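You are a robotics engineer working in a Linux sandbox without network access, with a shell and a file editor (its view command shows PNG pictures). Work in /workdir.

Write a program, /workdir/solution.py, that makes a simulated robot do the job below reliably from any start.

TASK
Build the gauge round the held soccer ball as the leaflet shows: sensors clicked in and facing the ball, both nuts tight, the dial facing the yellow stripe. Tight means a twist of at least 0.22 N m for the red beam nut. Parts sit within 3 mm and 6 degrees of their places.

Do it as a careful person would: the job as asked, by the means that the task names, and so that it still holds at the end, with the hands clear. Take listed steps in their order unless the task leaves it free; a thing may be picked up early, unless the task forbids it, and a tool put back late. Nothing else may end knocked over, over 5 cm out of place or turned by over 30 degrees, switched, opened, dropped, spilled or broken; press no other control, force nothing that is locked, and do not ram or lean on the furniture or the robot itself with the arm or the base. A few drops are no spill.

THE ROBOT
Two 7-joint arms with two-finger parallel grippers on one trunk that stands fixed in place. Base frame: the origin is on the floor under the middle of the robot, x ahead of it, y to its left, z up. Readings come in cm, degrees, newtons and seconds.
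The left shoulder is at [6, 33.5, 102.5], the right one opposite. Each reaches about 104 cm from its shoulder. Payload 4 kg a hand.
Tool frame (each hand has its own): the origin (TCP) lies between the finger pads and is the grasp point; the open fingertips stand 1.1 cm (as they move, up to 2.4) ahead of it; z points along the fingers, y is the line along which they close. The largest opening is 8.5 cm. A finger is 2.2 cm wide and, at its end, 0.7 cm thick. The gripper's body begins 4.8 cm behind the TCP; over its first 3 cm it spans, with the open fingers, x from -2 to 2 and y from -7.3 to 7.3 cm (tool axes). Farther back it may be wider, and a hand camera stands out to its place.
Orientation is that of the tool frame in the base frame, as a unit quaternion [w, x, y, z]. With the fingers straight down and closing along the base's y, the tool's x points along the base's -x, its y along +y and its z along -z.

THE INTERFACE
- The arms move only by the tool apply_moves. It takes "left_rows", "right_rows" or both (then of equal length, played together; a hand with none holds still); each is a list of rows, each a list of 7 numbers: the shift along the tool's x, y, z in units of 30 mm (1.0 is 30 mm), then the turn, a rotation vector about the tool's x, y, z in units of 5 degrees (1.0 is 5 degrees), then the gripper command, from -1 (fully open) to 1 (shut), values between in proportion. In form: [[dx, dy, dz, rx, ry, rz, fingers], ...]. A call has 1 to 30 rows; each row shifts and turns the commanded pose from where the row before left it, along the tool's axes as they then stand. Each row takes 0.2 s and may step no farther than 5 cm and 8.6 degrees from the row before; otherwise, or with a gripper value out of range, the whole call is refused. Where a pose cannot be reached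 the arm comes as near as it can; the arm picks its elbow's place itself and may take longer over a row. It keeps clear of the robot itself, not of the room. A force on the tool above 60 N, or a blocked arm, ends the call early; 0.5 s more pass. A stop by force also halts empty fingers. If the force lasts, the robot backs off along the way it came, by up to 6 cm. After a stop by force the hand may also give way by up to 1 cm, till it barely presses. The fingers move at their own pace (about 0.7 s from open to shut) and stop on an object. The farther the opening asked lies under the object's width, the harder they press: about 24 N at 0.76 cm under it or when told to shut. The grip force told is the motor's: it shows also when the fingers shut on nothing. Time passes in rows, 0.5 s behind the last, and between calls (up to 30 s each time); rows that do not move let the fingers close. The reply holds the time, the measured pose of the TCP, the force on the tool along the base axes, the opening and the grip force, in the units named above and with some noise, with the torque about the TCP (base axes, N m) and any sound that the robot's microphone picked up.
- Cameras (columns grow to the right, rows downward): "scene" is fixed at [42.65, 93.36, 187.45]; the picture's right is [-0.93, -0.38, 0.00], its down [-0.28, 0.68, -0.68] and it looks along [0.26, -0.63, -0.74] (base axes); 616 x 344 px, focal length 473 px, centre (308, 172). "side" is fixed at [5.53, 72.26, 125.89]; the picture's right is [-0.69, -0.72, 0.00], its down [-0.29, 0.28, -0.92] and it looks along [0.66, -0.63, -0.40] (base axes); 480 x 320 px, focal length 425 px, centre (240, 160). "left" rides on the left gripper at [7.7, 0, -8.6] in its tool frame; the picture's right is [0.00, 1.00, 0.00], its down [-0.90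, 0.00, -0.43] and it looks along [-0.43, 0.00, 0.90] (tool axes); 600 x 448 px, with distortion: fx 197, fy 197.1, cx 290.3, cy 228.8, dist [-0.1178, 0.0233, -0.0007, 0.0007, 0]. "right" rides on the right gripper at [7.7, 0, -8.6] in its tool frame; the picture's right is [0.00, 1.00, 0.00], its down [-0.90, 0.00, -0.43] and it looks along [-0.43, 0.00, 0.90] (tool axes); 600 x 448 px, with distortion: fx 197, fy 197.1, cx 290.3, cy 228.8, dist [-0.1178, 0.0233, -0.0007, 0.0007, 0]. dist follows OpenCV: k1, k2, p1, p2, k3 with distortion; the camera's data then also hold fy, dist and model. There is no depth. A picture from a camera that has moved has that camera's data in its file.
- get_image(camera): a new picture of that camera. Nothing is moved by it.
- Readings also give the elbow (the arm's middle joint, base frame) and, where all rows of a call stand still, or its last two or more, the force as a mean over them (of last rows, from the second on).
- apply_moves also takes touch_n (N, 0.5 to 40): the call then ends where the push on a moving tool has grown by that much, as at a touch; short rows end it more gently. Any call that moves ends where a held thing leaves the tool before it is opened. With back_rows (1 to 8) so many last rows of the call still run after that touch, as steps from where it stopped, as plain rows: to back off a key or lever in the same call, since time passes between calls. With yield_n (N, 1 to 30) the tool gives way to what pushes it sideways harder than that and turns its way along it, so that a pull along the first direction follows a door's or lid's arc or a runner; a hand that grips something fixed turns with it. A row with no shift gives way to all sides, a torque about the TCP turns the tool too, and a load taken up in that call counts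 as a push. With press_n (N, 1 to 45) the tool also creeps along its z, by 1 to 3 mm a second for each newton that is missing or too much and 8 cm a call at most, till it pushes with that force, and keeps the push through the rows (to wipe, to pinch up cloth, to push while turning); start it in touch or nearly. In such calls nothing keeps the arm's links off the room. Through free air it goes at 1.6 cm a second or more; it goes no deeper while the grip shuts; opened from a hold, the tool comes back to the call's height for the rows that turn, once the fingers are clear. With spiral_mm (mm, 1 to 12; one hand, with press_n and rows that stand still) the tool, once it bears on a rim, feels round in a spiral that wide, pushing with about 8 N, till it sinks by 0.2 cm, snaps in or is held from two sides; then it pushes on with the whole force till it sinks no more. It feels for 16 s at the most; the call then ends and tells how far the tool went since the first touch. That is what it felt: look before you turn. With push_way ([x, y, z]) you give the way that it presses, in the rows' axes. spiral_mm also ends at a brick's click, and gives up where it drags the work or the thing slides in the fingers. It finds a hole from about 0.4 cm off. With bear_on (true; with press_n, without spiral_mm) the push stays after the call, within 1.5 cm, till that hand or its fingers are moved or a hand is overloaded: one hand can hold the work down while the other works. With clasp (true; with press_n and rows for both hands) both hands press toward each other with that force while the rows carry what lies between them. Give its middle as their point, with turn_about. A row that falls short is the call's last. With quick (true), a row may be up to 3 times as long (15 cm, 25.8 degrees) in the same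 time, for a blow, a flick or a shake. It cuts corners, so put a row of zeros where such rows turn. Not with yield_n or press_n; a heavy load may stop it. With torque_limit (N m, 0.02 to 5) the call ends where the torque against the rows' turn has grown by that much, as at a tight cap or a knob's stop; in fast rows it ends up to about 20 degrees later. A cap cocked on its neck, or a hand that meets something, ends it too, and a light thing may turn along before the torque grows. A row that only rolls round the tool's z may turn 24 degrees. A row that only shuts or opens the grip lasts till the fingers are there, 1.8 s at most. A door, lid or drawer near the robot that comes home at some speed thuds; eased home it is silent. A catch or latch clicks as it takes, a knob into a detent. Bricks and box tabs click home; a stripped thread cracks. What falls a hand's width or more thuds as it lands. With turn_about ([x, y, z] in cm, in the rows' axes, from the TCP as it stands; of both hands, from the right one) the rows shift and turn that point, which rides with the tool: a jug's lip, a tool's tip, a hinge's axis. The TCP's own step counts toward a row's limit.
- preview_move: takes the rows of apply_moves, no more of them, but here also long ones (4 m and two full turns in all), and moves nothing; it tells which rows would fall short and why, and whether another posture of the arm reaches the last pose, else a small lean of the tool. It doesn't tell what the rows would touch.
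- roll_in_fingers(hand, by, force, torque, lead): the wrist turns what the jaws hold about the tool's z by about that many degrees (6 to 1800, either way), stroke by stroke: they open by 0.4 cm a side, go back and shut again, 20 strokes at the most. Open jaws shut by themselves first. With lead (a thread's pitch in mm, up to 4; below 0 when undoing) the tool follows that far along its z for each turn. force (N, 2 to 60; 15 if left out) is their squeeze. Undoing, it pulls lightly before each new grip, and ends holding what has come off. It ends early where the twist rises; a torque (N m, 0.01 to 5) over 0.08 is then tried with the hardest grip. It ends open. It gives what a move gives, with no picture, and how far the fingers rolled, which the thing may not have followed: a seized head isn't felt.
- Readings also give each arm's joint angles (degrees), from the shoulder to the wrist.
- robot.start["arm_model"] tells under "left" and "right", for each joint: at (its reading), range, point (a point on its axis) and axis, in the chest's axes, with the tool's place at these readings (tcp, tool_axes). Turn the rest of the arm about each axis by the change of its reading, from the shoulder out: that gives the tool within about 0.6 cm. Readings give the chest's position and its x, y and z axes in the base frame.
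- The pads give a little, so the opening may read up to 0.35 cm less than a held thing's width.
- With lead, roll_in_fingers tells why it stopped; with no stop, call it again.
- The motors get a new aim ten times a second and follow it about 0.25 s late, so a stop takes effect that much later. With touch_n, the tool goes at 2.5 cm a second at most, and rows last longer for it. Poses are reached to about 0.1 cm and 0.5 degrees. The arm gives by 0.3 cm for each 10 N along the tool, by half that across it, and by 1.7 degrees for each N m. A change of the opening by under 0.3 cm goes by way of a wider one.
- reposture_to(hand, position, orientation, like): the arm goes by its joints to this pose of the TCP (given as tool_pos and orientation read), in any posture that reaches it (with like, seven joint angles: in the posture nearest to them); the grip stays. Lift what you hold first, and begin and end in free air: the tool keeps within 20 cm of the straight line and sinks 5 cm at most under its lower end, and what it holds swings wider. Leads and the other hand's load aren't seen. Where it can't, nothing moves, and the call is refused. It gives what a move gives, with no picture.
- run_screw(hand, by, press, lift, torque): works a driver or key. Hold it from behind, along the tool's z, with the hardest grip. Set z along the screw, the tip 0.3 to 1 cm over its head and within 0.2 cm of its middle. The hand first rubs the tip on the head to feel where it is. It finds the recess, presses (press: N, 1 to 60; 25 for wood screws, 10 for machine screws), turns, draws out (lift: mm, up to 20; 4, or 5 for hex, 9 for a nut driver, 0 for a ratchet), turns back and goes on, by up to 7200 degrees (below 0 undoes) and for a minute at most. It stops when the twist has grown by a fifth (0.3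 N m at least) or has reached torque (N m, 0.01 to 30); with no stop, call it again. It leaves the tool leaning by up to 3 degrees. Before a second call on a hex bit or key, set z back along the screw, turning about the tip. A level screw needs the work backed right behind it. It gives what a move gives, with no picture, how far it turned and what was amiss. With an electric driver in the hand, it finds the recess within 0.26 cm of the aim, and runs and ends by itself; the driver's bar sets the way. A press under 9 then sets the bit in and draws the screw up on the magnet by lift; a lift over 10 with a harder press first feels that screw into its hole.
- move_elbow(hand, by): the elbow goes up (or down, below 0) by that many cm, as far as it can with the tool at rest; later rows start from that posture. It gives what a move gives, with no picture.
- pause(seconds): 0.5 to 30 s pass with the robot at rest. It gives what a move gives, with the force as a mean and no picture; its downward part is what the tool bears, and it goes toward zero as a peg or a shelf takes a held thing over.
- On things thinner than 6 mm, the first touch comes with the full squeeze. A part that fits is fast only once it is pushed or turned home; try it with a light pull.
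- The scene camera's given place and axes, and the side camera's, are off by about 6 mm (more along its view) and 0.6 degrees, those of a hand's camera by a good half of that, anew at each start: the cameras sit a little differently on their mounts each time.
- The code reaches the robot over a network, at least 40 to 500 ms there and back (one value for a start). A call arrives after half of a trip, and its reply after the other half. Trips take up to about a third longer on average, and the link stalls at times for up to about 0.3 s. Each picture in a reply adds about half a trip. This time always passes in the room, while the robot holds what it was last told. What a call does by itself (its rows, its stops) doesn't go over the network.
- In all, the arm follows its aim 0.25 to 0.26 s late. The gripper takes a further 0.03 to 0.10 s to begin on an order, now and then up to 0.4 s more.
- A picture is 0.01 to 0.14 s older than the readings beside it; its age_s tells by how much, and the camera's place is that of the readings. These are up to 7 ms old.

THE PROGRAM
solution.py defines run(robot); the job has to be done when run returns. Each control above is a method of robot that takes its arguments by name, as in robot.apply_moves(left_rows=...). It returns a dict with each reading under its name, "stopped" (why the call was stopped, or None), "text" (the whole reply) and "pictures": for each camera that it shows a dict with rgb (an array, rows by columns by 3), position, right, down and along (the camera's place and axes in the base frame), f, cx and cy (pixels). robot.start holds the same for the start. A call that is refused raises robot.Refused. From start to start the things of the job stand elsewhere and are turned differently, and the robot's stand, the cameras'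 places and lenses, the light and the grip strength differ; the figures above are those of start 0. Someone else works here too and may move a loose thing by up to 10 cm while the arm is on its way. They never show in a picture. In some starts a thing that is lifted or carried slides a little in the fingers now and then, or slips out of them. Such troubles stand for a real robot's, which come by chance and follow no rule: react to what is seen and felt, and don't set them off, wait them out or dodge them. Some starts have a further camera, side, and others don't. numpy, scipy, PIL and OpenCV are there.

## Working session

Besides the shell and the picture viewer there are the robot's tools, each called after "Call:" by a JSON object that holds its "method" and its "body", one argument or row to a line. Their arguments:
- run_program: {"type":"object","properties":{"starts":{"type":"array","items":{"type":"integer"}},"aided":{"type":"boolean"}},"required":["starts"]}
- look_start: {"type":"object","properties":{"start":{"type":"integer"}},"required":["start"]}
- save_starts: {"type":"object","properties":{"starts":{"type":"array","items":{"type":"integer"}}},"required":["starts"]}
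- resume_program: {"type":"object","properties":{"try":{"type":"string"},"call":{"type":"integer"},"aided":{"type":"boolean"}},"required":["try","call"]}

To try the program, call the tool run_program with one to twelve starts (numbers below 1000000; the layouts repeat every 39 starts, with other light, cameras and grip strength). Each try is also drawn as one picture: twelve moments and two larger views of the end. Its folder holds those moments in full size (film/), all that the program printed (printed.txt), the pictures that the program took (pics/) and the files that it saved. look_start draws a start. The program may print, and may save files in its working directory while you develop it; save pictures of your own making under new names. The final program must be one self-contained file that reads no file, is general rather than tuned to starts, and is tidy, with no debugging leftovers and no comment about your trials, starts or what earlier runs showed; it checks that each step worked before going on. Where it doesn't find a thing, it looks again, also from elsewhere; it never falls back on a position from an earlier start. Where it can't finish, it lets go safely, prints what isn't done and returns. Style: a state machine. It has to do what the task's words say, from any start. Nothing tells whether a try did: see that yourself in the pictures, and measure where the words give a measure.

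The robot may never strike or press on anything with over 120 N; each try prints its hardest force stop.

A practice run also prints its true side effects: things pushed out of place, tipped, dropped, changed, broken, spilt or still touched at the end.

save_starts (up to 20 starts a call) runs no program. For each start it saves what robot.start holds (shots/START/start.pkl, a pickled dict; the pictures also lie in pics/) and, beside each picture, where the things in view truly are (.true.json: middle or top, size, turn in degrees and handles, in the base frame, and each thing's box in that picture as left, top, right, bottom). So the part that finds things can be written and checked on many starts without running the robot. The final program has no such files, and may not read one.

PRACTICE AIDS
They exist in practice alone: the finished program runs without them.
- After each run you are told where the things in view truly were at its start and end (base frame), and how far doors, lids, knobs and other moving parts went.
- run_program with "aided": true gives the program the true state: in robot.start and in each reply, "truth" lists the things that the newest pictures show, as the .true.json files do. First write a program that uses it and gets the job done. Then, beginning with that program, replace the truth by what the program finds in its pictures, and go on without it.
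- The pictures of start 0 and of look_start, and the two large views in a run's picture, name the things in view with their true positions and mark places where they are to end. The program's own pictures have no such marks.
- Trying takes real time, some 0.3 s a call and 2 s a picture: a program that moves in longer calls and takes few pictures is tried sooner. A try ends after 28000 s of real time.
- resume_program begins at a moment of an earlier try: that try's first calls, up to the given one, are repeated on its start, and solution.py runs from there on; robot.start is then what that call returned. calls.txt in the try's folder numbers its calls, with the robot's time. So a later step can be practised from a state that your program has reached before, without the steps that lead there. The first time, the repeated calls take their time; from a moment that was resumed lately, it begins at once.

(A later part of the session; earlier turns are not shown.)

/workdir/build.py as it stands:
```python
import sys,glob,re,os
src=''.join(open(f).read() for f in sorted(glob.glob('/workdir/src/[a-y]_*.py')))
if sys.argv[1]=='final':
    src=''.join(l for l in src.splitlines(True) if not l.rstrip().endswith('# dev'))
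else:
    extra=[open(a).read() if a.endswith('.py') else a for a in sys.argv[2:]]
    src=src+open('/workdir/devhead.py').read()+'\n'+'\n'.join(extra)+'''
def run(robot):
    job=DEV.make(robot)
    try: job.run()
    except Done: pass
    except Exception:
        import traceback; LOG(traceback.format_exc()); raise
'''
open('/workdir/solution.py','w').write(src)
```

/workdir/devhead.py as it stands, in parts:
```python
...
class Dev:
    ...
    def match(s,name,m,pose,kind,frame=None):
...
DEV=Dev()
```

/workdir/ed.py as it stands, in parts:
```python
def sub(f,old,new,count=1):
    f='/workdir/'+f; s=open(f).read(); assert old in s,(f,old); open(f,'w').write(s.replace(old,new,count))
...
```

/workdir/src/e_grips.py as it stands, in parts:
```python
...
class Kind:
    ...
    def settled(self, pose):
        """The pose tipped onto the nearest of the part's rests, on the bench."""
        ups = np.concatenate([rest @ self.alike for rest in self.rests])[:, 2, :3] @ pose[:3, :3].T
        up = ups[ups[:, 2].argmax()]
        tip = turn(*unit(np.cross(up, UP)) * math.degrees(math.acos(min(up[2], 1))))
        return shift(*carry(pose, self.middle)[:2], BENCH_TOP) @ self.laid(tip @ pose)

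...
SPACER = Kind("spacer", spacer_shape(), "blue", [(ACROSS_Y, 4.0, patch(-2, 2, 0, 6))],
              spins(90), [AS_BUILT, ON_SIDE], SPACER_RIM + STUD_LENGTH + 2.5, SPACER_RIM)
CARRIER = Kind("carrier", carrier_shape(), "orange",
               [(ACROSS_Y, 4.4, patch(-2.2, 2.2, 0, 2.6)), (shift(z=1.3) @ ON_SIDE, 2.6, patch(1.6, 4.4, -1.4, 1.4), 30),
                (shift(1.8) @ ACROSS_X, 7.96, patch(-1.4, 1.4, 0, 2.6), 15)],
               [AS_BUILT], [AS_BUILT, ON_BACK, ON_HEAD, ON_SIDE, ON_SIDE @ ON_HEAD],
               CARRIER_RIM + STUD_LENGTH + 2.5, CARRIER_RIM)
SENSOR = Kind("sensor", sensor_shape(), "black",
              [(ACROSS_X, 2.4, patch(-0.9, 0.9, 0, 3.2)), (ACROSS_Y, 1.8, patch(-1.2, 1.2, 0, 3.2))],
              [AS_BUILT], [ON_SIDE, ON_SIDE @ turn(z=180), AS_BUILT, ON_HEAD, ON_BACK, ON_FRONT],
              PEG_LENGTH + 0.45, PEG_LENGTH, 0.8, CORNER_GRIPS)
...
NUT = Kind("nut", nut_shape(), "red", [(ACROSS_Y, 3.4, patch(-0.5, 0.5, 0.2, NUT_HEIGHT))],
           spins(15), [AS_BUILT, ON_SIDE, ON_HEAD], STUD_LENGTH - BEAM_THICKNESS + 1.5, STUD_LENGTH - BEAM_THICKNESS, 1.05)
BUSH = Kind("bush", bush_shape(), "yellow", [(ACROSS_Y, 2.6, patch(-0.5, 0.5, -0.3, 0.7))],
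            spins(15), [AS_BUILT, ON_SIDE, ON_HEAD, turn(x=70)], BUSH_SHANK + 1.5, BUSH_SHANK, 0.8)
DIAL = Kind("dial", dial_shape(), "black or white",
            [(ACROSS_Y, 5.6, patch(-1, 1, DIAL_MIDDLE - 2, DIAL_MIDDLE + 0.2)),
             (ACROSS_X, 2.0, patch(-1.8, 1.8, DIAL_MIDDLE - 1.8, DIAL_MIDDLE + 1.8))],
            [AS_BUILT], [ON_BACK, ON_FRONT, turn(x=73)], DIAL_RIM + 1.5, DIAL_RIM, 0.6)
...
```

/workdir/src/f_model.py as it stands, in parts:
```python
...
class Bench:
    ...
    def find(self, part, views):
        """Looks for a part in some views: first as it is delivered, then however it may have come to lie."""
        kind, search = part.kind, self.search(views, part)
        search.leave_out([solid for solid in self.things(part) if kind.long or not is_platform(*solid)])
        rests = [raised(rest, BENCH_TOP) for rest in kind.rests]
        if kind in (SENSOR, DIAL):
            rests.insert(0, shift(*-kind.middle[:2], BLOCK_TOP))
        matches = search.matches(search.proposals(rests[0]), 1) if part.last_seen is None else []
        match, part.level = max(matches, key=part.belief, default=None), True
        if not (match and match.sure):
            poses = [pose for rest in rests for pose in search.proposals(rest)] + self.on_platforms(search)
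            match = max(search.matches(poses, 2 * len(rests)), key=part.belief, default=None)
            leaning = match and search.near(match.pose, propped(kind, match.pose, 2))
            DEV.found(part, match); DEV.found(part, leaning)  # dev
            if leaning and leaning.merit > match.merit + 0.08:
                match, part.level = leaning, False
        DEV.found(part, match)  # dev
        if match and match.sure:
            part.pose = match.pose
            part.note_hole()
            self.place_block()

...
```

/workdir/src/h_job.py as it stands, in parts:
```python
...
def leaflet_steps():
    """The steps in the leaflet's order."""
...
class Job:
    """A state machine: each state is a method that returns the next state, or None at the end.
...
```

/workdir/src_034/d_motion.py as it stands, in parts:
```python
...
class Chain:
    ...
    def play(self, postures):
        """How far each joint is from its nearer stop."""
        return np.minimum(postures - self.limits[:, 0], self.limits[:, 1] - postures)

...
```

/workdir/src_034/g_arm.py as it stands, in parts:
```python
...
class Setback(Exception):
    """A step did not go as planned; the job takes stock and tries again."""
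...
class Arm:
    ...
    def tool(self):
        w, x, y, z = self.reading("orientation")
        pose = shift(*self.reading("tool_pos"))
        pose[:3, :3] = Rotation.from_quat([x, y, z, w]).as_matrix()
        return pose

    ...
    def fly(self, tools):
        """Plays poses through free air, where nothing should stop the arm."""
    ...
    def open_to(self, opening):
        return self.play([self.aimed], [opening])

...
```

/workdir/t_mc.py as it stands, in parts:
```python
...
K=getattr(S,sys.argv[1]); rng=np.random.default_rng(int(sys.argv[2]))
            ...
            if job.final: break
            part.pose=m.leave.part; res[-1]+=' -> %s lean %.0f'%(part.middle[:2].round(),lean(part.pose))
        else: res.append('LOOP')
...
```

View /workdir/o.png

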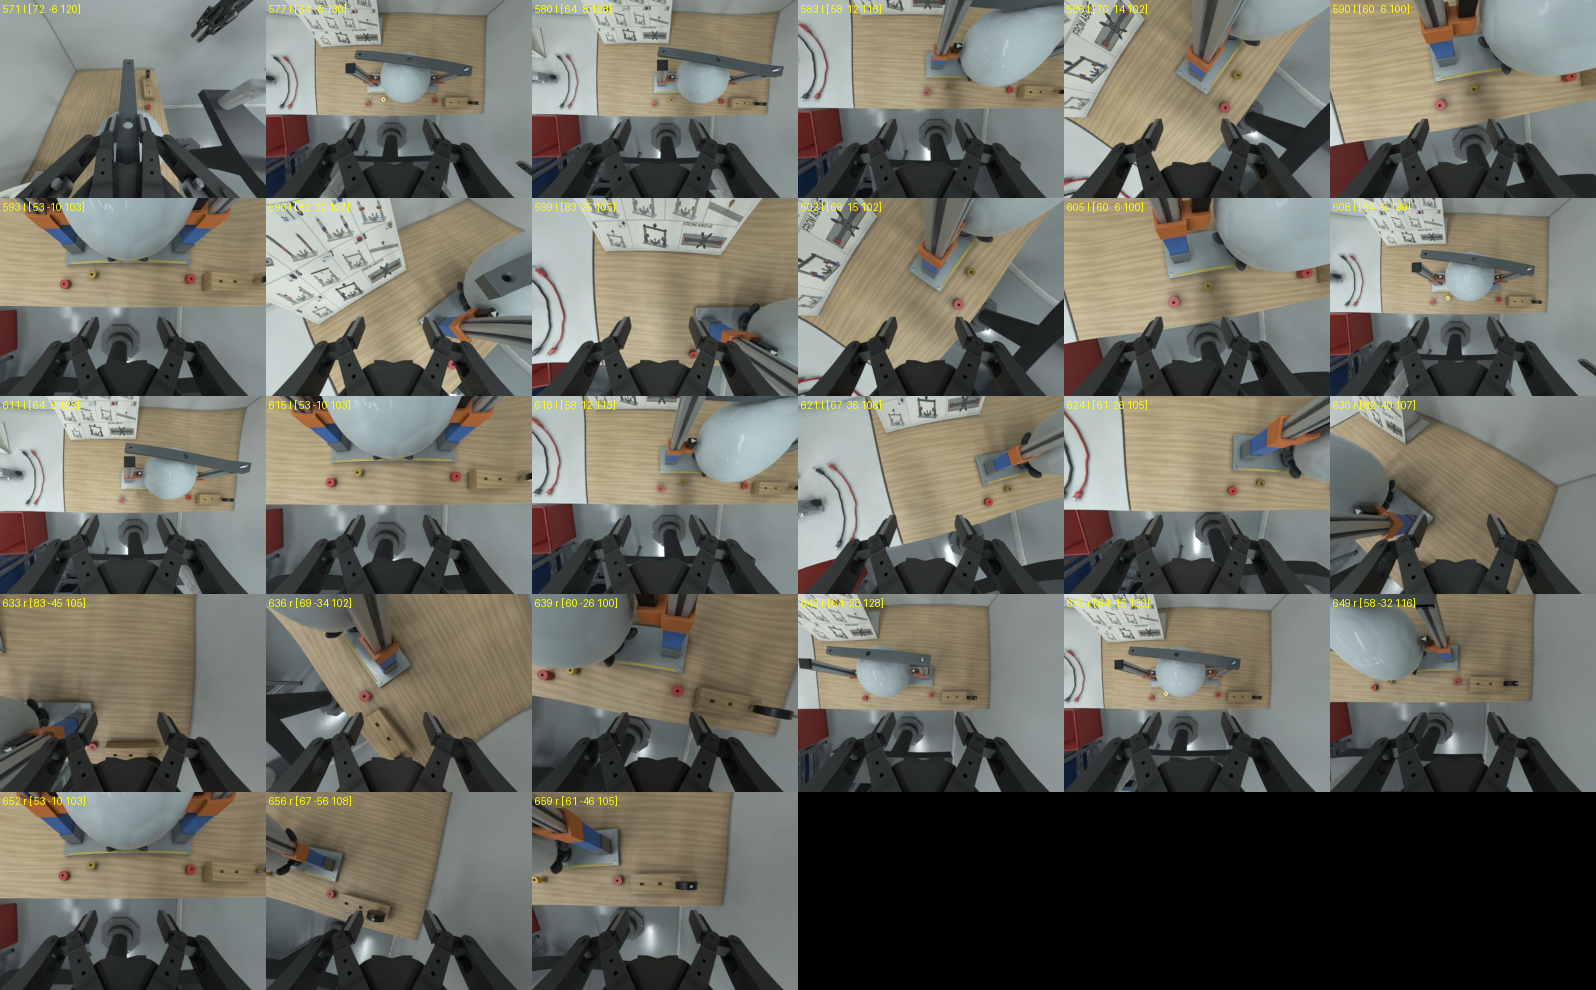

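```bash
cd /workdir && cat o0.txt; grep -h "left the tool" runs/0[1-3]*/printed.txt | sed -E 's/^(left |right )?([a-z]+): stopped in row ([0-9]+).*/\2 \3/' | sort -k1,1 -k2,2n | awk '{a[$1]=a[$1]" "$2} END{for(k in a)print k":"a[k]}'; python3 - <<'EOF'
import glob,re,numpy as np
good=[];bad=[]
for f in glob.glob('runs/0[23]*/log.txt'):
    for l in open(f):
        m=re.match(r'\s+found (post|beam) \[(.*?)\] lean (\d+) yaw \S+ sup (\S+) n (\d+) sc (\S+) true \[(.*?)\]',l)
        if m:
            c=np.array(m[2].split(),float); t=np.array(m[7].split(','),float); sup,n,sc=float(m[4]),int(m[5]),float(m[6])
            if n>=25 and sup>.4 and sup+sc>1: (good if np.linalg.norm(c-t)<2.5 else bad).append((sup,n,sc,m[1],f[5:16]))
print(len(good),sorted(good)[:8]); print(sorted(good,key=lambda g:g[1])[:8]); print(bad)
EOF
```

```text
beam 18 (77,29,152,1) lF 4.6 [ yaw-28 pitch50 camup >  yaw2 pitch64 camup] -> [74. 23.] lean 43 | l 8.5 [ yaw-56 pitch65 camup >  yaw-90 pitch55 camup] 11s 171MB
beam 9 (76,30,-78,1) lF 4.7 [ yaw-78 pitch50 camup >  yaw-62 pitch64 camup] -> [74. 23.] lean 43 | r 8.4 [ yaw-4 pitch65 camup >  yaw90 pitch55 camup] 12s 176MB
beam 25 (84,21,123,1) lF 4.7 [ yaw-57 pitch50 camup >  yaw2 pitch64 camup] -> [74. 23.] lean 43 | l 8.5 [ yaw-56 pitch65 camup >  yaw-90 pitch55 camup] 12s 178MB
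beam 31 (82,32,248,1) lF 6.3 [ yaw68 pitch30 camup >  yaw22 pitch54 camup] -> [74. 23.] lean 43 | l 8.5 [ yaw-56 pitch65 camup >  yaw-90 pitch55 camup] 11s 178MB
beam 36 (88,0,90,1) NOWAY 2s 178MB
beam 33 (72,20,10,1) lF 4.9 [ yaw10 pitch0 camup >  yaw60 pitch47 camdown] -> [74. 30.] lean 43 | l 8.7 [ yaw-56 pitch65 camup >  yaw-90 pitch55 camup] 9s 178MB
spacer: 4 5 12 18 21 22 24
left: spacer:
dial: 10
nut: 1 10 11 12 13 15 16 16 22 22 23 25 26 30 30
beam: 7 7 9 10 15 16 18 19 23 26
stopped: in
bush: 7 9 10
sensor: 3 10 15 15
carrier: 7 7 9 9 9 10 10 10 11 12 12 13 14 30
post: 8 8 8 9 9 10 10 10 11 13 16 16 18 21 23 26 28
210 [(0.44, 171, 0.64, 'post', '021_start16'), (0.47, 179, 0.66, 'post', '020_start9/'), (0.47, 188, 0.59, 'post', '020_start9/'), (0.48, 186, 0.58, 'post', '033_start21'), (0.53, 682, 0.73, 'post', '020_start14'), (0.54, 209, 0.73, 'post', '030_start42'), (0.54, 209, 0.73, 'post', '030_start42'), (0.55, 704, 0.71, 'post', '021_start17')]
[(0.44, 171, 0.64, 'post', '021_start16'), (0.47, 179, 0.66, 'post', '020_start9/'), (0.48, 186, 0.58, 'post', '033_start21'), (0.47, 188, 0.59, 'post', '020_start9/'), (0.54, 209, 0.73, 'post', '030_start42'), (0.54, 209, 0.73, 'post', '030_start42'), (0.56, 212, 0.74, 'post', '020_start12'), (0.56, 212, 0.74, 'post', '020_start12')]
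[(0.51, 219, 0.53, 'post', '025_start24')]
```

```bash
cd /workdir && cat > e1.py <<'EOF'
from ed import *
sub('src/f_model.py','''        if match and match.sure:
            part.pose = match.pose
''','''        if match and match.sure and match.count > 130 * kind.long:
            part.pose = match.pose
''')
sub('t_mc.py','part.pose=m.leave.part;','part.pose=m.leave.part if m.leave.site.rim else K.settled(m.leave.part);')
EOF
python3 e1.py; cat > x8.py <<'EOF'
DEV.cap=1500; DEV.most=40
DEV.skip=(SPACER,CARRIER,SENSOR,NUT,BUSH,DIAL)
TIMES=dict(post=2,beam=3)
_bring=Job.bring
def drops():
    if not hasattr(DEV,'drops'):
        g=np.random.default_rng(DEV.start+2000)
        DEV.drops={s.name:[int(k) for k in g.integers(9,31,TIMES.get(s.kind.name,0))] for s in leaflet_steps()}
        LOG('DROPS',DEV.drops)
    return DEV.drops
def bring(self):
    ks=drops()[self.step.name]
    if not ks or not self.final: return _bring(self)
    k=ks.pop(0); arm=self.arm; self.setbacks=0; self.step.detours=0
    def f(tools):
        del arm.fly
        j=max(6,min(k,len(tools)-2))
        arm.fly(tools[:j-4])
        arm.play(tools[j-4:j+1],[0]*2+[min(arm.width+1.0,8.5)]*3)
        arm.play([arm.aimed]*3)
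        LOG('INJECT',self.step.name,j,len(tools),arm.tool[:3,3])
        arm.open_to(0)
        raise Setback('INJ %d'%j)
    arm.fly=f
    return _bring(self)
Job.bring=bring
EOF
python3 build.py dev x8.py
```

```text
(no output)
```

Call:
{"method": "run_program", "body": {
  "starts": [1,5,9,13,17,22,26,33],
  "aided": true
}}

```text
start 1: the program crashed; ended at 153 s after 86 calls; force stops 0; side effects: none; picture: runs/036_start1/film.png
truly, at the start (base frame, cm): profile post middle [71.8, 17.3, 75.5], turned -83.0 degrees; square spacer middle [84.4, -35.1, 77.0], turned -103.0 degrees; sensor carrier middle [64.2, -37.4, 75.3], turned -90.0 degrees; profile post middle [70.9, 23.9, 75.5], turned -90.0 degrees; square spacer middle [70.2, -41.5, 77.0], turned -92.0 degrees; sensor carrier middle [69.1, -54.5, 75.3], turned -102.0 degrees; gauge beam middle [75.9, 30.3, 74.8], turned -2.0 degrees; gauge bush middle [55.4, -8.0, 75.2], turned -106.0 degrees; dial gauge middle [56.5, -49.3, 80.4], turned -93.0 degrees; distance sensor middle [57.0, -37.2, 79.3], turned -93.0 degrees; red beam nut middle [58.7, 10.1, 74.9], turned -84.0 degrees; distance sensor middle [56.8, -42.7, 79.3], turned -93.0 degrees; red beam nut middle [58.5, -29.2, 74.9], turned -73.0 degrees; soccer ball middle [71.8, -9.8, 90.1], turned 150.0 degrees; gauge block middle [56.7, -43.2, 76.1], turned -93.0 degrees
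truly, at the end (base frame, cm): profile post middle [70.4, 22.1, 75.5], turned 97.0 degrees; square spacer middle [84.4, -35.1, 77.0], turned -103.0 degrees; sensor carrier middle [64.2, -37.4, 75.3], turned -90.0 degrees; profile post middle [70.8, 25.6, 75.5], turned -84.0 degrees; square spacer middle [70.2, -41.5, 77.0], turned -92.0 degrees; sensor carrier middle [69.1, -54.5, 75.3], turned -102.0 degrees; gauge beam middle [75.9, 30.3, 74.8], turned -2.0 degrees; gauge bush middle [55.4, -8.0, 75.2], turned -106.0 degrees; dial gauge middle [56.5, -49.3, 80.4], turned -93.0 degrees; distance sensor middle [57.0, -37.2, 79.3], turned -93.0 degrees; red beam nut middle [59.1, 7.8, 74.9], turned 104.0 degrees; distance sensor middle [56.8, -42.7, 79.3], turned -93.0 degrees; red beam nut middle [58.5, -29.2, 74.9], turned -73.0 degrees; soccer ball middle [71.8, -9.8, 90.1], turned 150.0 degrees; gauge block middle [56.7, -43.2, 76.1], turned -93.0 degrees
right post: INJ 9
right post: INJ 18
Traceback (most recent call last):
  File "solution.py", line 3043, in run
    try: job.run()
         ~~~~~~~^^
  File "solution.py", line 2282, in run
    state = state()
  File "solution.py", line 2457, in plan
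    for self.final, moves in self.choices():
                             ~~~~~~~~~~~~^^
  File "solution.py", line 2480, in choices
    yield False, [move for part in parts if not self.on_seat(part) for move in self.fetches(part)]
                                                                               ~~~~~~~~~~~~^^^^^^
  File "solution.py", line 2541, in fetches
    costs = np.min([(ends(arm, stop.poses).by_pose() + source.least + kind.grips[2]).min(1)
                     ~~~~~~~~~~~~~~~~~~~~~~~~~~~~~^^
  File "solution.py", line 1302, in by_pose
    return self.costs.reshape(len(self.grips), len(self.site.poses), -1).min(2).T
           ~~~~~~~~~~~~~~~~~~^^^^^^^^^^^^^^^^^^^^^^^^^^^^^^^^^^^^^^^^^^^
ValueError: cannot reshape array of size 0 into shape (9212,0,newaxis)

start 5: the program crashed; ended at 166 s after 91 calls; force stops 0; side effects: frame post1 on the floor; picture: runs/036_start5/film.png
truly, at the start (base frame, cm): profile post middle [70.8, 19.6, 75.5], turned -87.0 degrees; square spacer middle [78.0, -39.1, 77.0], turned -73.0 degrees; sensor carrier middle [67.4, -38.0, 75.3], turned -101.0 degrees; profile post middle [73.1, 24.9, 75.5], turned -90.0 degrees; square spacer middle [74.1, -45.4, 77.0], turned -82.0 degrees; sensor carrier middle [75.2, -55.3, 75.3], turned -64.0 degrees; gauge beam middle [72.5, 29.8, 74.8], turned 0.0 degrees; gauge bush middle [61.6, 1.7, 75.2], turned -93.0 degrees; dial gauge middle [59.6, -52.4, 80.4], turned -90.0 degrees; distance sensor middle [59.6, -40.3, 79.3], turned -90.0 degrees; red beam nut middle [58.7, 12.0, 74.9], turned -75.0 degrees; distance sensor middle [59.6, -45.8, 79.3], turned -90.0 degrees; red beam nut middle [60.6, -31.2, 74.9], turned -81.0 degrees; soccer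 ball middle [71.8, -9.8, 90.1], turned 150.0 degrees
truly, at the end (base frame, cm): profile post middle [64.1, 1.4, 76.6], turned 87.0 degrees; square spacer middle [78.0, -39.1, 77.0], turned -73.0 degrees; sensor carrier middle [67.4, -38.0, 75.3], turned -101.0 degrees; profile post middle [40.1, -7.5, 1.5], turned 130.0 degrees; square spacer middle [74.1, -45.4, 77.0], turned -82.0 degrees; sensor carrier middle [75.2, -55.3, 75.3], turned -64.0 degrees; gauge beam middle [72.5, 29.8, 74.8], turned 0.0 degrees; gauge bush middle [61.9, 7.1, 75.3], turned 155.0 degrees; dial gauge middle [59.6, -52.4, 80.4], turned -90.0 degrees; distance sensor middle [59.6, -40.3, 79.3], turned -90.0 degrees; red beam nut middle [58.7, 12.0, 74.9], turned -75.0 degrees; distance sensor middle [59.6, -45.8, 79.3], turned -90.0 degrees; red beam nut middle [60.6, -31.2, 74.9], turned -81.0 degrees; soccer ball middle [71.8, -9.8, 90.1], turned 150.0 degrees; gauge block middle [59.6, -46.3, 76.1], turned -90.0 degrees
right post: INJ 15
right post: INJ 24
Traceback (most recent call last):
  File "solution.py", line 3043, in run
    try: job.run()
         ~~~~~~~^^
  File "solution.py", line 2282, in run
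    state = state()
  File "solution.py", line 2457, in plan
    for self.final, moves in self.choices():
                             ~~~~~~~~~~~~^^
  File "solution.py", line 2480, in choices
    yield False, [move for part in parts if not self.on_seat(part) for move in self.fetches(part)]
                                                                               ~~~~~~~~~~~~^^^^^^
  File "solution.py", line 2541, in fetches
    costs = np.min([(ends(arm, stop.poses).by_pose() + source.least + kind.grips[2]).min(1)
                     ~~~~~~~~~~~~~~~~~~~~~~~~~~~~~^^
  File "solution.py", line 1302, in by_pose
    return self.costs.reshape(len(self.grips), len(self.site.poses), -1).min(2).T
           ~~~~~~~~~~~~~~~~~~^^^^^^^^^^^^^^^^^^^^^^^^^^^^^^^^^^^^^^^^^^^
ValueError: cannot reshape array of size 0 into shape (9137,0,newaxis)

start 9: the program ran to its end; ended at 645 s after 349 calls; force stops 0; side effects: frame beam was dropped, not set down; frame post0 was dropped, not set down; picture: runs/036_start9/film.png
truly, at the start (base frame, cm): profile post middle [78.7, 17.4, 75.5], turned -89.0 degrees; square spacer middle [86.0, -35.6, 77.0], turned -118.0 degrees; sensor carrier middle [65.8, -38.1, 75.3], turned -86.0 degrees; profile post middle [69.4, 24.2, 75.5], turned -86.0 degrees; square spacer middle [75.9, -43.1, 77.0], turned -56.0 degrees; sensor carrier middle [69.2, -55.8, 75.3], turned -86.0 degrees; gauge beam middle [75.0, 35.1, 74.8], turned -9.0 degrees; gauge bush middle [59.6, 0.6, 75.2], turned -86.0 degrees; dial gauge middle [56.4, -49.9, 80.4], turned -99.0 degrees; distance sensor middle [58.2, -38.0, 79.3], turned -99.0 degrees; red beam nut middle [55.0, 10.3, 74.9], turned -73.0 degrees; distance sensor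 middle [57.4, -43.4, 79.3], turned -99.0 degrees; red beam nut middle [55.5, -30.4, 74.9], turned -94.0 degrees; soccer ball middle [71.8, -9.8, 90.1], turned 150.0 degrees; gauge block middle [57.3, -43.9, 76.1], turned -99.0 degrees
truly, at the end (base frame, cm): profile post middle [71.8, 7.7, 90.5], turned -90.0 degrees; square spacer middle [86.0, -35.6, 77.0], turned -118.0 degrees; sensor carrier middle [62.4, -44.7, 75.3], turned -102.0 degrees; profile post middle [71.8, -27.3, 90.5], turned -90.0 degrees; square spacer middle [77.3, -58.6, 76.0], turned 169.0 degrees; sensor carrier middle [67.6, -57.5, 75.3], turned -71.0 degrees; gauge beam middle [98.3, -8.4, 75.5], turned -51.0 degrees; gauge bush middle [59.6, 0.6, 75.2], turned -86.0 degrees; dial gauge middle [56.4, -50.1, 80.4], turned -98.0 degrees; distance sensor middle [57.9, -38.4, 79.3], turned -98.0 degrees; red beam nut middle [54.1, 14.4, 74.9], turned 41.0 degrees; distance sensor middle [57.2, -43.8, 79.3], turned -98.0 degrees; red beam nut middle [53.7, -33.7, 74.9], turned -14.0 degrees; gauge block middle [57.1, -44.3, 76.1], turned -98.0 degrees
right post: INJ 28
right post: something has been moved
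right post: INJ 13
left post: something has been moved
left post: INJ 17
left post: something has been moved
left post: INJ 22
left post: something has been moved
beam: INJ 26
beam: INJ 25
beam: there is no way to take it to its place
beam: there is no way to take it to its place
beam: there is no way to take it to its place
beam: there is no way to take it to its place
beam: there is no way to take it to its place
beam: there is no way to take it to its place
beam: there is no way to take it to its place
beam: there is no way to take it to its place
Not done: beam

start 13: the program ran to its end; ended at 620 s after 329 calls; force stops 0; side effects: frame post0 on the floor; picture: runs/036_start13/film.png
truly, at the start (base frame, cm): profile post middle [68.6, 16.4, 75.5], turned -96.0 degrees; square spacer middle [82.0, -39.3, 77.0], turned -72.0 degrees; sensor carrier middle [66.5, -37.8, 75.3], turned -105.0 degrees; profile post middle [71.3, 22.8, 75.5], turned -89.0 degrees; square spacer middle [74.2, -40.2, 77.0], turned -119.0 degrees; sensor carrier middle [68.9, -54.7, 75.3], turned -105.0 degrees; gauge beam middle [77.8, 36.6, 74.8], turned -21.0 degrees; gauge bush middle [57.8, 0.1, 75.2], turned -111.0 degrees; dial gauge middle [57.2, -55.4, 80.4], turned -94.0 degrees; distance sensor middle [58.1, -43.3, 79.3], turned -94.0 degrees; red beam nut middle [57.4, 9.7, 74.9], turned -88.0 degrees; distance sensor middle [57.7, -48.8, 79.3], turned -94.0 degrees; red beam nut middle [56.9, -33.8, 74.9], turned -73.0 degrees; soccer ball middle [71.8, -9.8, 90.1], turned 150.0 degrees; gauge block middle [57.7, -49.3, 76.1], turned -94.0 degrees
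truly, at the end (base frame, cm): profile post middle [15.1, 27.0, 1.5], turned -35.0 degrees; square spacer middle [82.0, -39.3, 77.0], turned -72.0 degrees; sensor carrier middle [66.5, -37.8, 75.3], turned -105.0 degrees; profile post middle [71.8, -27.3, 90.5], turned -90.0 degrees; square spacer middle [74.2, -40.2, 77.0], turned -119.0 degrees; sensor carrier middle [68.9, -54.7, 75.3], turned -105.0 degrees; gauge beam middle [77.8, 36.6, 74.8], turned -21.0 degrees; gauge bush middle [57.8, 0.1, 75.2], turned -111.0 degrees; dial gauge middle [57.2, -55.4, 80.4], turned -94.0 degrees; distance sensor middle [58.1, -43.3, 79.3], turned -94.0 degrees; red beam nut middle [61.4, 1.7, 75.7], turned 21.0 degrees; distance sensor middle [57.7, -48.8, 79.3], turned -94.0 degrees; red beam nut middle [56.9, -33.8, 74.9], turned -73.0 degrees; gauge block middle [57.7, -49.3, 76.1], turned -94.0 degrees
right post: INJ 19
right post: INJ 14
left post: the part is not to be seen
left post: the part is not to be seen
left post: the part is not to be seen
Not done: left post, beam

start 17: the program ran to its end; ended at 1588 s after 958 calls; force stops 0; side effects: frame nut1 on the floor; frame post0 was dropped, not set down; frame beam was dropped, not set down; frame post1 was dropped, not set down; picture: runs/036_start17/film.png
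truly, at the start (base frame, cm): profile post middle [72.2, 18.9, 75.5], turned -91.0 degrees; square spacer middle [82.0, -34.7, 77.0], turned -123.0 degrees; sensor carrier middle [67.5, -37.9, 75.3], turned -82.0 degrees; profile post middle [78.0, 26.5, 75.5], turned -93.0 degrees; square spacer middle [83.7, -44.0, 77.0], turned -98.0 degrees; sensor carrier middle [67.1, -49.0, 75.3], turned -85.0 degrees; gauge beam middle [76.9, 33.5, 74.8], turned -3.0 degrees; gauge bush middle [55.6, 2.9, 75.2], turned -122.0 degrees; dial gauge middle [57.4, -55.1, 80.4], turned -97.0 degrees; distance sensor middle [58.9, -43.1, 79.3], turned -97.0 degrees; red beam nut middle [57.3, 11.6, 74.9], turned -79.0 degrees; distance sensor middle [58.2, -48.5, 79.3], turned -97.0 degrees; red beam nut middle [59.7, -30.7, 74.9], turned -113.0 degrees; soccer ball middle [71.8, -9.8, 90.1], turned 150.0 degrees
truly, at the end (base frame, cm): profile post middle [71.8, -27.3, 90.5], turned 90.0 degrees; square spacer middle [82.0, -34.7, 77.0], turned -123.0 degrees; sensor carrier middle [67.6, -37.9, 75.3], turned -82.0 degrees; profile post middle [71.8, 7.7, 90.5], turned 90.0 degrees; square spacer middle [83.7, -44.0, 77.0], turned -98.0 degrees; sensor carrier middle [67.1, -49.0, 75.3], turned -85.0 degrees; gauge beam middle [75.3, 24.4, 74.8], turned -31.0 degrees; gauge bush middle [64.5, 7.3, 75.1], turned -117.0 degrees; dial gauge middle [57.4, -55.1, 80.4], turned -96.0 degrees; distance sensor middle [58.8, -43.1, 79.3], turned -96.0 degrees; red beam nut middle [57.3, 11.6, 74.9], turned -79.0 degrees; distance sensor middle [58.2, -48.5, 79.3], turned -96.0 degrees; red beam nut middle [-63.9, 37.6, 1.7], turned -70.0 degrees; gauge block middle [58.1, -49.0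, 76.1], turned -96.0 degrees
right post: INJ 18
right post: INJ 29
right post: something has been moved
right post: something has been moved
left post: the part is not to be seen
left post: INJ 10
left post: INJ 20
left post: something has been moved
beam: INJ 16
beam: INJ 24
beam: there is no way to take it to its place
beam: there is no way to take it to its place
beam: there is no way to take it to its place
beam: it is not to be seen where it was left

start 22: the program ran to its end; ended at 732 s after 378 calls; force stops 0; side effects: frame post1 was dropped, not set down; frame post0 was dropped, not set down; frame beam was dropped, not set down; picture: runs/036_start22/film.png
truly, at the start (base frame, cm): profile post middle [74.6, 17.3, 75.5], turned -87.0 degrees; square spacer middle [78.2, -39.4, 77.0], turned -103.0 degrees; sensor carrier middle [64.8, -39.3, 75.3], turned -86.0 degrees; profile post middle [69.3, 27.0, 75.5], turned -81.0 degrees; square spacer middle [86.0, -36.7, 77.0], turned -80.0 degrees; sensor carrier middle [65.9, -55.2, 75.3], turned -107.0 degrees; gauge beam middle [72.0, 36.7, 74.8], turned 3.0 degrees; gauge bush middle [61.2, 2.9, 75.2], turned -93.0 degrees; dial gauge middle [56.5, -49.2, 80.4], turned -87.0 degrees; distance sensor middle [55.9, -37.1, 79.3], turned -87.0 degrees; red beam nut middle [57.1, 10.4, 74.9], turned -70.0 degrees; distance sensor middle [56.2, -42.6, 79.3], turned -87.0 degrees; red beam nut middle [57.4, -29.7, 74.9], turned -87.0 degrees; soccer ball middle [71.8, -9.8, 90.1], turned 150.0 degrees; gauge block middle [56.2, -43.1, 76.1], turned -87.0 degrees
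truly, at the end (base frame, cm): profile post middle [71.8, 7.7, 90.5], turned 180.0 degrees; square spacer middle [78.2, -39.4, 77.0], turned -103.0 degrees; sensor carrier middle [64.8, -39.3, 75.3], turned -86.0 degrees; profile post middle [71.8, -27.3, 90.5], turned 90.0 degrees; square spacer middle [86.0, -36.7, 77.0], turned -80.0 degrees; sensor carrier middle [65.9, -55.2, 75.3], turned -107.0 degrees; gauge beam middle [71.9, -9.8, 103.8], turned 90.0 degrees; gauge bush middle [57.0, -7.8, 75.1], turned -5.0 degrees; dial gauge middle [56.5, -49.2, 80.4], turned -87.0 degrees; distance sensor middle [55.9, -37.1, 79.3], turned -87.0 degrees; red beam nut middle [73.5, 34.0, 75.6], turned -148.0 degrees; distance sensor middle [56.2, -42.6, 79.3], turned -87.0 degrees; red beam nut middle [57.4, -29.7, 74.9], turned -87.0 degrees; gauge block middle [56.2, -43.1, 76.1], turned -87.0 degrees
right post: INJ 24
right post: something has been moved
right post: INJ 14
left post: something has been moved
left post: the left arm finds no way to its next place
left post: the right arm finds no way to its next place
left post: INJ 25
left post: INJ 11
left post: stopped in row 9 (left hand): the held thing left the tool; the commanded pose is now the measured one
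beam: INJ 13
beam: INJ 22
beam: something has been moved
beam: INJ 29
beam: something has been moved
The gauge is built.

start 26: the program ran to its end; ended at 1364 s after 687 calls; force stops 0; side effects: none; picture: runs/036_start26/film.png
truly, at the start (base frame, cm): profile post middle [68.9, 17.0, 75.5], turned -90.0 degrees; square spacer middle [85.2, -36.2, 77.0], turned -57.0 degrees; sensor carrier middle [67.6, -40.7, 75.3], turned -84.0 degrees; profile post middle [74.8, 29.1, 75.5], turned -88.0 degrees; square spacer middle [75.4, -42.3, 77.0], turned -87.0 degrees; sensor carrier middle [71.5, -55.6, 75.3], turned -94.0 degrees; gauge beam middle [73.2, 36.3, 74.8], turned 2.0 degrees; gauge bush middle [55.5, -9.2, 75.2], turned -80.0 degrees; dial gauge middle [58.2, -52.0, 80.4], turned -93.0 degrees; distance sensor middle [58.9, -40.0, 79.3], turned -93.0 degrees; red beam nut middle [55.1, 10.1, 74.9], turned -115.0 degrees; distance sensor middle [58.6, -45.4, 79.3], turned -93.0 degrees; red beam nut middle [58.7, -30.5, 74.9], turned -92.0 degrees; soccer ball middle [71.8, -9.8, 90.1], turned 150.0 degrees; gauge block middle [58.6, -45.9, 76.1], turned -93.0 degrees
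truly, at the end (base frame, cm): profile post middle [65.1, 7.3, 80.3], turned -84.0 degrees; square spacer middle [85.2, -36.2, 77.0], turned -57.0 degrees; sensor carrier middle [65.5, -44.1, 75.3], turned -66.0 degrees; profile post middle [71.8, -27.3, 90.5], turned -90.0 degrees; square spacer middle [75.4, -43.7, 77.0], turned -60.0 degrees; sensor carrier middle [71.5, -55.6, 75.3], turned -94.0 degrees; gauge beam middle [73.2, 36.3, 74.8], turned 2.0 degrees; gauge bush middle [55.5, -9.2, 75.2], turned -80.0 degrees; dial gauge middle [58.2, -52.1, 80.4], turned -93.0 degrees; distance sensor middle [58.9, -40.0, 79.3], turned -93.0 degrees; red beam nut middle [55.1, 11.0, 74.9], turned -115.0 degrees; distance sensor middle [58.6, -45.5, 79.3], turned -93.0 degrees; red beam nut middle [55.9, -34.7, 74.9], turned 51.0 degrees; gauge block middle [58.5, -46.0, 76.1], turned -93.0 degrees
right post: INJ 27
right post: something has been moved
right post: it lies otherwise than planned for
right post: it is not between the fingers
right post: the right arm finds no way to its next place
right post: the fingers did not close on it
right post: it is not between the fingers
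right post: INJ 12
left post: the fingers did not close on it
left post: something has been moved
left post: INJ 9
left post: INJ 23
left post: something has been moved
left post: something has been moved
left post: it is not to be seen where it was left
left post: something has been moved
left post: something has been moved
left post: something has been moved
left post: something has been moved
left post: something has been moved
Not done: left post, beam

start 33: the program ran to its end; ended at 764 s after 355 calls; force stops 0; side effects: frame post0 was dropped, not set down; frame beam was dropped, not set down; picture: runs/036_start33/film.png
truly, at the start (base frame, cm): profile post middle [71.7, 16.2, 75.5], turned -90.0 degrees; square spacer middle [78.1, -37.7, 77.0], turned -93.0 degrees; sensor carrier middle [67.9, -38.1, 75.3], turned -86.0 degrees; profile post middle [68.6, 26.8, 75.5], turned -91.0 degrees; square spacer middle [67.1, -47.1, 77.0], turned -84.0 degrees; sensor carrier middle [73.2, -55.7, 75.3], turned -89.0 degrees; gauge beam middle [77.4, 33.6, 74.8], turned 3.0 degrees; gauge bush middle [59.0, -9.6, 75.2], turned -124.0 degrees; dial gauge middle [59.2, -51.5, 80.4], turned -81.0 degrees; distance sensor middle [57.3, -39.6, 79.3], turned -81.0 degrees; red beam nut middle [61.7, 9.9, 74.9], turned -86.0 degrees; distance sensor middle [58.2, -45.0, 79.3], turned -81.0 degrees; red beam nut middle [60.5, -30.9, 74.9], turned -98.0 degrees; soccer ball middle [71.8, -9.8, 90.1], turned 150.0 degrees; gauge block middle [58.3, -45.5, 76.1], turned -81.0 degrees
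truly, at the end (base frame, cm): profile post middle [71.8, 7.7, 90.5], turned -90.0 degrees; square spacer middle [78.1, -37.7, 77.0], turned -93.0 degrees; sensor carrier middle [67.9, -38.1, 75.3], turned -86.0 degrees; profile post middle [71.8, -27.3, 90.5], turned -90.0 degrees; square spacer middle [67.9, -55.1, 76.0], turned -14.0 degrees; sensor carrier middle [73.3, -55.7, 75.3], turned -89.0 degrees; gauge beam middle [71.8, -9.8, 103.8], turned -90.0 degrees; gauge bush middle [59.0, -9.6, 75.2], turned -124.0 degrees; dial gauge middle [59.3, -51.9, 80.4], turned -76.0 degrees; distance sensor middle [56.3, -40.2, 79.3], turned -75.0 degrees; red beam nut middle [61.7, 9.9, 74.9], turned -86.0 degrees; distance sensor middle [57.6, -45.5, 79.3], turned -76.0 degrees; red beam nut middle [67.4, -23.1, 76.1], turned -72.0 degrees; gauge block middle [57.7, -46.0, 76.1], turned -76.0 degrees
right post: INJ 28
right post: INJ 10
right post: something has been moved
left post: something has been moved
left post: INJ 12
left post: something has been moved
left post: something has been moved
left post: INJ 23
beam: INJ 11
beam: INJ 22
beam: INJ 21
The gauge is built.
```

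```bash
cd /workdir; grep -n "def drop_risk" -A16 src/d_motion.py; grep -n "drop_risk" src/*.py | cut -c1-200; for s in 5 13 9; do echo "-- $s"; grep -E "INJECT|  route|^plan" runs/036_start$s/log.txt | cut -c1-230 | if [ $s = 9 ]; then tail -6; else head -6; fi; done; echo; echo -- 17; awk '/INJECT beam 24/{f=1} f' runs/036_start17/log.txt | grep -E "INJECT|found beam|^plan|SETB|match" | cut -c1-150 | awk '/found/{c++; if(c%4)next} 1' | tail -22; echo -- 26;  awk '/INJECT left post 23/{f=1} f' runs/036_start26/log.txt | grep -E "INJECT|found post|^plan|SETB|match" | cut -c1-150 | head -16
```

```text
198:def drop_risk(places, ball):
199-    """The rough chance that a load let go at these places ends off the bench or out of reach."""
200-    front, back = np.maximum(places[..., 0] - BENCH_FRONT, 0), np.maximum(BENCH_BACK + 4 - places[..., 0], 0)
201-    bounce = 0.5 + 0.5 * np.maximum(places[..., 2] - BENCH_TOP - 4, 0)
202-    x, y, z = np.moveaxis(places[..., :3] - ball[:3], -1, 0)
203-    over_ball = ramp(np.hypot(x, y), BALL_RADIUS + 3, BALL_RADIUS - 1) * ramp(z, -2, 2)
204-    behind_ball = ramp(x, 0, 8) * ramp(np.abs(y), BALL_RADIUS + 9, BALL_RADIUS + 1)
205-    return (0.7 * np.exp(-front / bounce) + 0.4 * np.exp(-back / bounce) + 0.06 * np.exp(-front / 12) + bounce / 200
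206-            + np.maximum(0.6 * over_ball, 0.5 * behind_ball))
207-
208-
209-CARES = (30, 20, 3)     # with a load, one after the other till the arm can follow the way
210-
211-
212-def fewer(balls, slack=0.9):
213-    """The largest balls, without those that stand out little from them."""
214-    kept = balls[:0]
src/d_motion.py:198:def drop_risk(places, ball):
src/d_motion.py:267:        risk = self.care * drop_risk(points, self.room.balls[0]) if self.care else 0
src/e_grips.py:353:                return self.cost + 0.3 * drop_risk(rows[:, :3, 3], take.site.room.balls[0]).sum()
src/h_job.py:253:                LOG("  route", len(self.move.rows), "risk %.1f" % drop_risk(self.move.rows[:, :3, 3], self.bench.ball).sum(), self.move.rows[::3, :3, 3].round().astype(int).tolist()) 
src/h_job.py:285:        return (apart(start, stop)[0] + apart(stop, self.seat)[0]) / 40 + 8 * drop_risk(stop[:3, 3] + 8 * UP, self.bench.ball)
-- 5
plan True left 4.92 0.11 p[69.6 19.6 76.8] yaw7 pitch0 camup 4.00 -> p[ 70.4 -27.4  89.2] yaw0 pitch90 camup 4.80
  route 32 risk 8.7 [[69, 18, 81], [67, 15, 85], [64, 11, 88], [62, 7, 91], [60, 3, 95], [58, -4, 97], [56, -11, 99], [59, -18, 98], [62, -24, 97], [65, -26, 97], [70, -27, 97]]
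INJECT right post 15 36 [60.24  4.49 93.35]
plan True left 5.75 0.11 p[69.9 24.8 77.9] yaw-71 pitch0 camup 4.00 -> p[ 69.4 -27.4  87.2] yaw0 pitch90 camup 4.80
  route 31 risk 9.7 [[69, 23, 83], [68, 18, 89], [67, 13, 93], [64, 8, 95], [61, 2, 98], [59, -2, 101], [57, -8, 102], [57, -15, 101], [59, -22, 99], [64, -25, 97], [69, -27, 95]]
INJECT right post 24 35 [ 56.95 -12.96 100.81]
-- 13
plan True left 4.63 0.09 p[67.3 16.6 77.1] yaw92 pitch0 camdown 4.80 -> p[ 70.1 -27.2  89.2] yaw-0 pitch90 camup 4.80
  route 33 risk 9.6 [[67, 16, 82], [66, 14, 86], [66, 12, 91], [65, 9, 95], [61, 3, 97], [58, -4, 100], [57, -10, 100], [59, -15, 100], [60, -21, 99], [64, -24, 98], [69, -26, 97]]
INJECT right post 19 37 [57.74 -4.03 99.44]
plan True left 4.46 0.10 p[61.4 15.  77. ] yaw-78 pitch2 camup 4.80 -> p[ 70.4 -27.2  89.2] yaw-0 pitch90 camup 4.80
  route 31 risk 8.5 [[62, 14, 81], [63, 12, 85], [64, 10, 88], [66, 8, 91], [64, 4, 95], [60, -1, 99], [57, -7, 102], [58, -14, 100], [60, -21, 99], [65, -24, 98], [70, -27, 97]]
INJECT right post 14 35 [66.29  7.22 92.49]
-- 9
plan True left 6.37 0.42 p[73.9 35.2 76.6] yaw-9 pitch55 camup 4.80 -> p[ 71.8  -8.8 105.6] yaw-90 pitch55 camup 4.80
  route 36 risk 9.1 [[74, 34, 80], [75, 29, 81], [76, 26, 81], [75, 24, 81], [75, 22, 81], [78, 20, 86], [82, 19, 93], [80, 16, 99], [78, 12, 105], [75, 9, 112], [73, 2, 112], [72, -5, 110]]
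INJECT beam 26 40 [ 79.28  14.76 100.88]
plan True left 5.48 0.42 p[82.4 17.6 76.6] yaw-72 pitch55 camup 4.80 -> p[ 71.8  -8.8 105.6] yaw-90 pitch55 camup 4.80
  route 23 risk 8.9 [[82, 17, 82], [80, 17, 90], [79, 17, 98], [78, 16, 104], [78, 13, 108], [75, 8, 112], [73, 0, 111], [72, -7, 110]]
INJECT beam 25 27 [ 72.17  -6.54 110.  ]

-- 17
INJECT beam 24 26 [ 71.9   -8.16 109.34]
SETBACK INJ 24
  found beam [90.3 -1.9 75.5] lean 90 yaw -76 sup 0.64 n 380 sc 0.81 true [90.0, -2.0, 74.8] tilt 180
SETBACK there is no way to take it to its place
SETBACK there is no way to take it to its place
SETBACK there is no way to take it to its place
  found beam [90.1 -2.  74.8] lean 0 yaw 104 sup 0.94 n 386 sc 0.64 true [90.0, -2.0, 74.8] tilt 180
plan False left 7.44 0.06 p[88.   5.6 76.8] yaw-61 pitch50 camup 6.40 -> p[68.4 28.5 76.8] yaw-31 pitch50 camup 6.40
  match approach [ 0.03 -0.01  0.  ][-0.  -0.  -0.1] sup 0.94 n 226 sc 0.80 ERR [0.17 0.02 0.02] tilt 180/0
  match alone [-0.05  0.01  0.01][-0.1 -0.   0.1] sup 0.96 n 183 sc 0.72 ERR [0.12 0.03 0.03] tilt 180/0
  match between [-0.02  0.03  0.01][-0.1 -0.  -0. ] sup 0.94 n 405 sc 0.80 ERR [0.14 0.06 0.03] tilt 180/0
  match hold [-0.05 -0.   -0.01][ 0.1 -0.  -0. ] sup 0.15 n 25 sc 0.10 ERR [-1.07 -1.22  1.08] tilt 173/0 prior [-1.05 -1.25  1.11]
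  match wide hold [-0.06 -0.   -0.07][ 0. -0. -0.] sup 0.15 n 26 sc 0.09 ERR [-1.12 -1.19  1.11] tilt 173/0 prior [-1.05 -1.25  1.11]
  match inspect [ 0.23 -0.08 -0.  ][ 0.  -0.   0.5] sup 0.20 n 48 sc 0.13 ERR [-1.07 -1.48 -0.  ] tilt 180/0
SETBACK it is not to be seen where it was left
  found beam [75.5 24.4 75. ] lean 1 yaw -31 sup 0.98 n 500 sc 0.71 true [75.3, 24.4, 74.8] tilt 180
-- 26
INJECT left post 23 34 [ 60.11   3.07 101.08]
SETBACK INJ 23
  found post [71.6  7.9 90.8] lean 1 yaw -90 sup 0.37 n 118 sc 0.24 true [59.6, -0.8, 88.2] tilt 27
  found post [ 63.  -10.7  75.4] lean 90 yaw 39 sup 0.56 n 110 sc 0.60 true [59.6, -0.8, 88.2] tilt 27
  found post [ 63.  -10.7  75.3] lean 90 yaw 39 sup 0.62 n 110 sc 0.59 true [59.6, -0.8, 88.2] tilt 27
  found post [ 63.  -10.7  75.4] lean 90 yaw 39 sup 0.56 n 110 sc 0.60 true [59.6, -0.8, 88.2] tilt 27
  found post [71.8  7.9 90.8] lean 2 yaw -91 sup 0.41 n 207 sc 0.24 true [59.6, -0.8, 88.2] tilt 27
  found post [62.4 -9.9 75.4] lean 90 yaw 39 sup 0.49 n 144 sc 0.59 true [59.6, -0.8, 88.2] tilt 27
  found post [ 62.5 -10.   75.4] lean 89 yaw 39 sup 0.53 n 125 sc 0.61 true [59.6, -0.8, 88.2] tilt 27
  found post [62.4 -9.9 75.4] lean 90 yaw 39 sup 0.49 n 144 sc 0.59 true [59.6, -0.8, 88.2] tilt 27
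plan False left 9.70 0.27 p[58.9 -5.5 77.3] yaw-51 pitch40 camup 4.00 -> p[70.2 20.8 77.3] yaw30 pitch40 camup 4.80
  match approach [-0.04  0.03 -0.  ][-0.  -0.   0.1] sup 0.11 n 9 sc 0.11 ERR [  8.07 -14.92  -0.39] tilt 85/90
SETBACK something has been moved
  found post [47.6  5.4 75.5] lean 90 yaw -78 sup 0.40 n 153 sc 0.46 true [54.3, 5.0, 75.8] tilt 85
  found post [47.5  5.5 75.3] lean 89 yaw -79 sup 0.41 n 158 sc 0.45 true [54.3, 5.0, 75.8] tilt 85
  found post [47.6  5.4 75.5] lean 90 yaw -78 sup 0.40 n 153 sc 0.46 true [54.3, 5.0, 75.8] tilt 85
```

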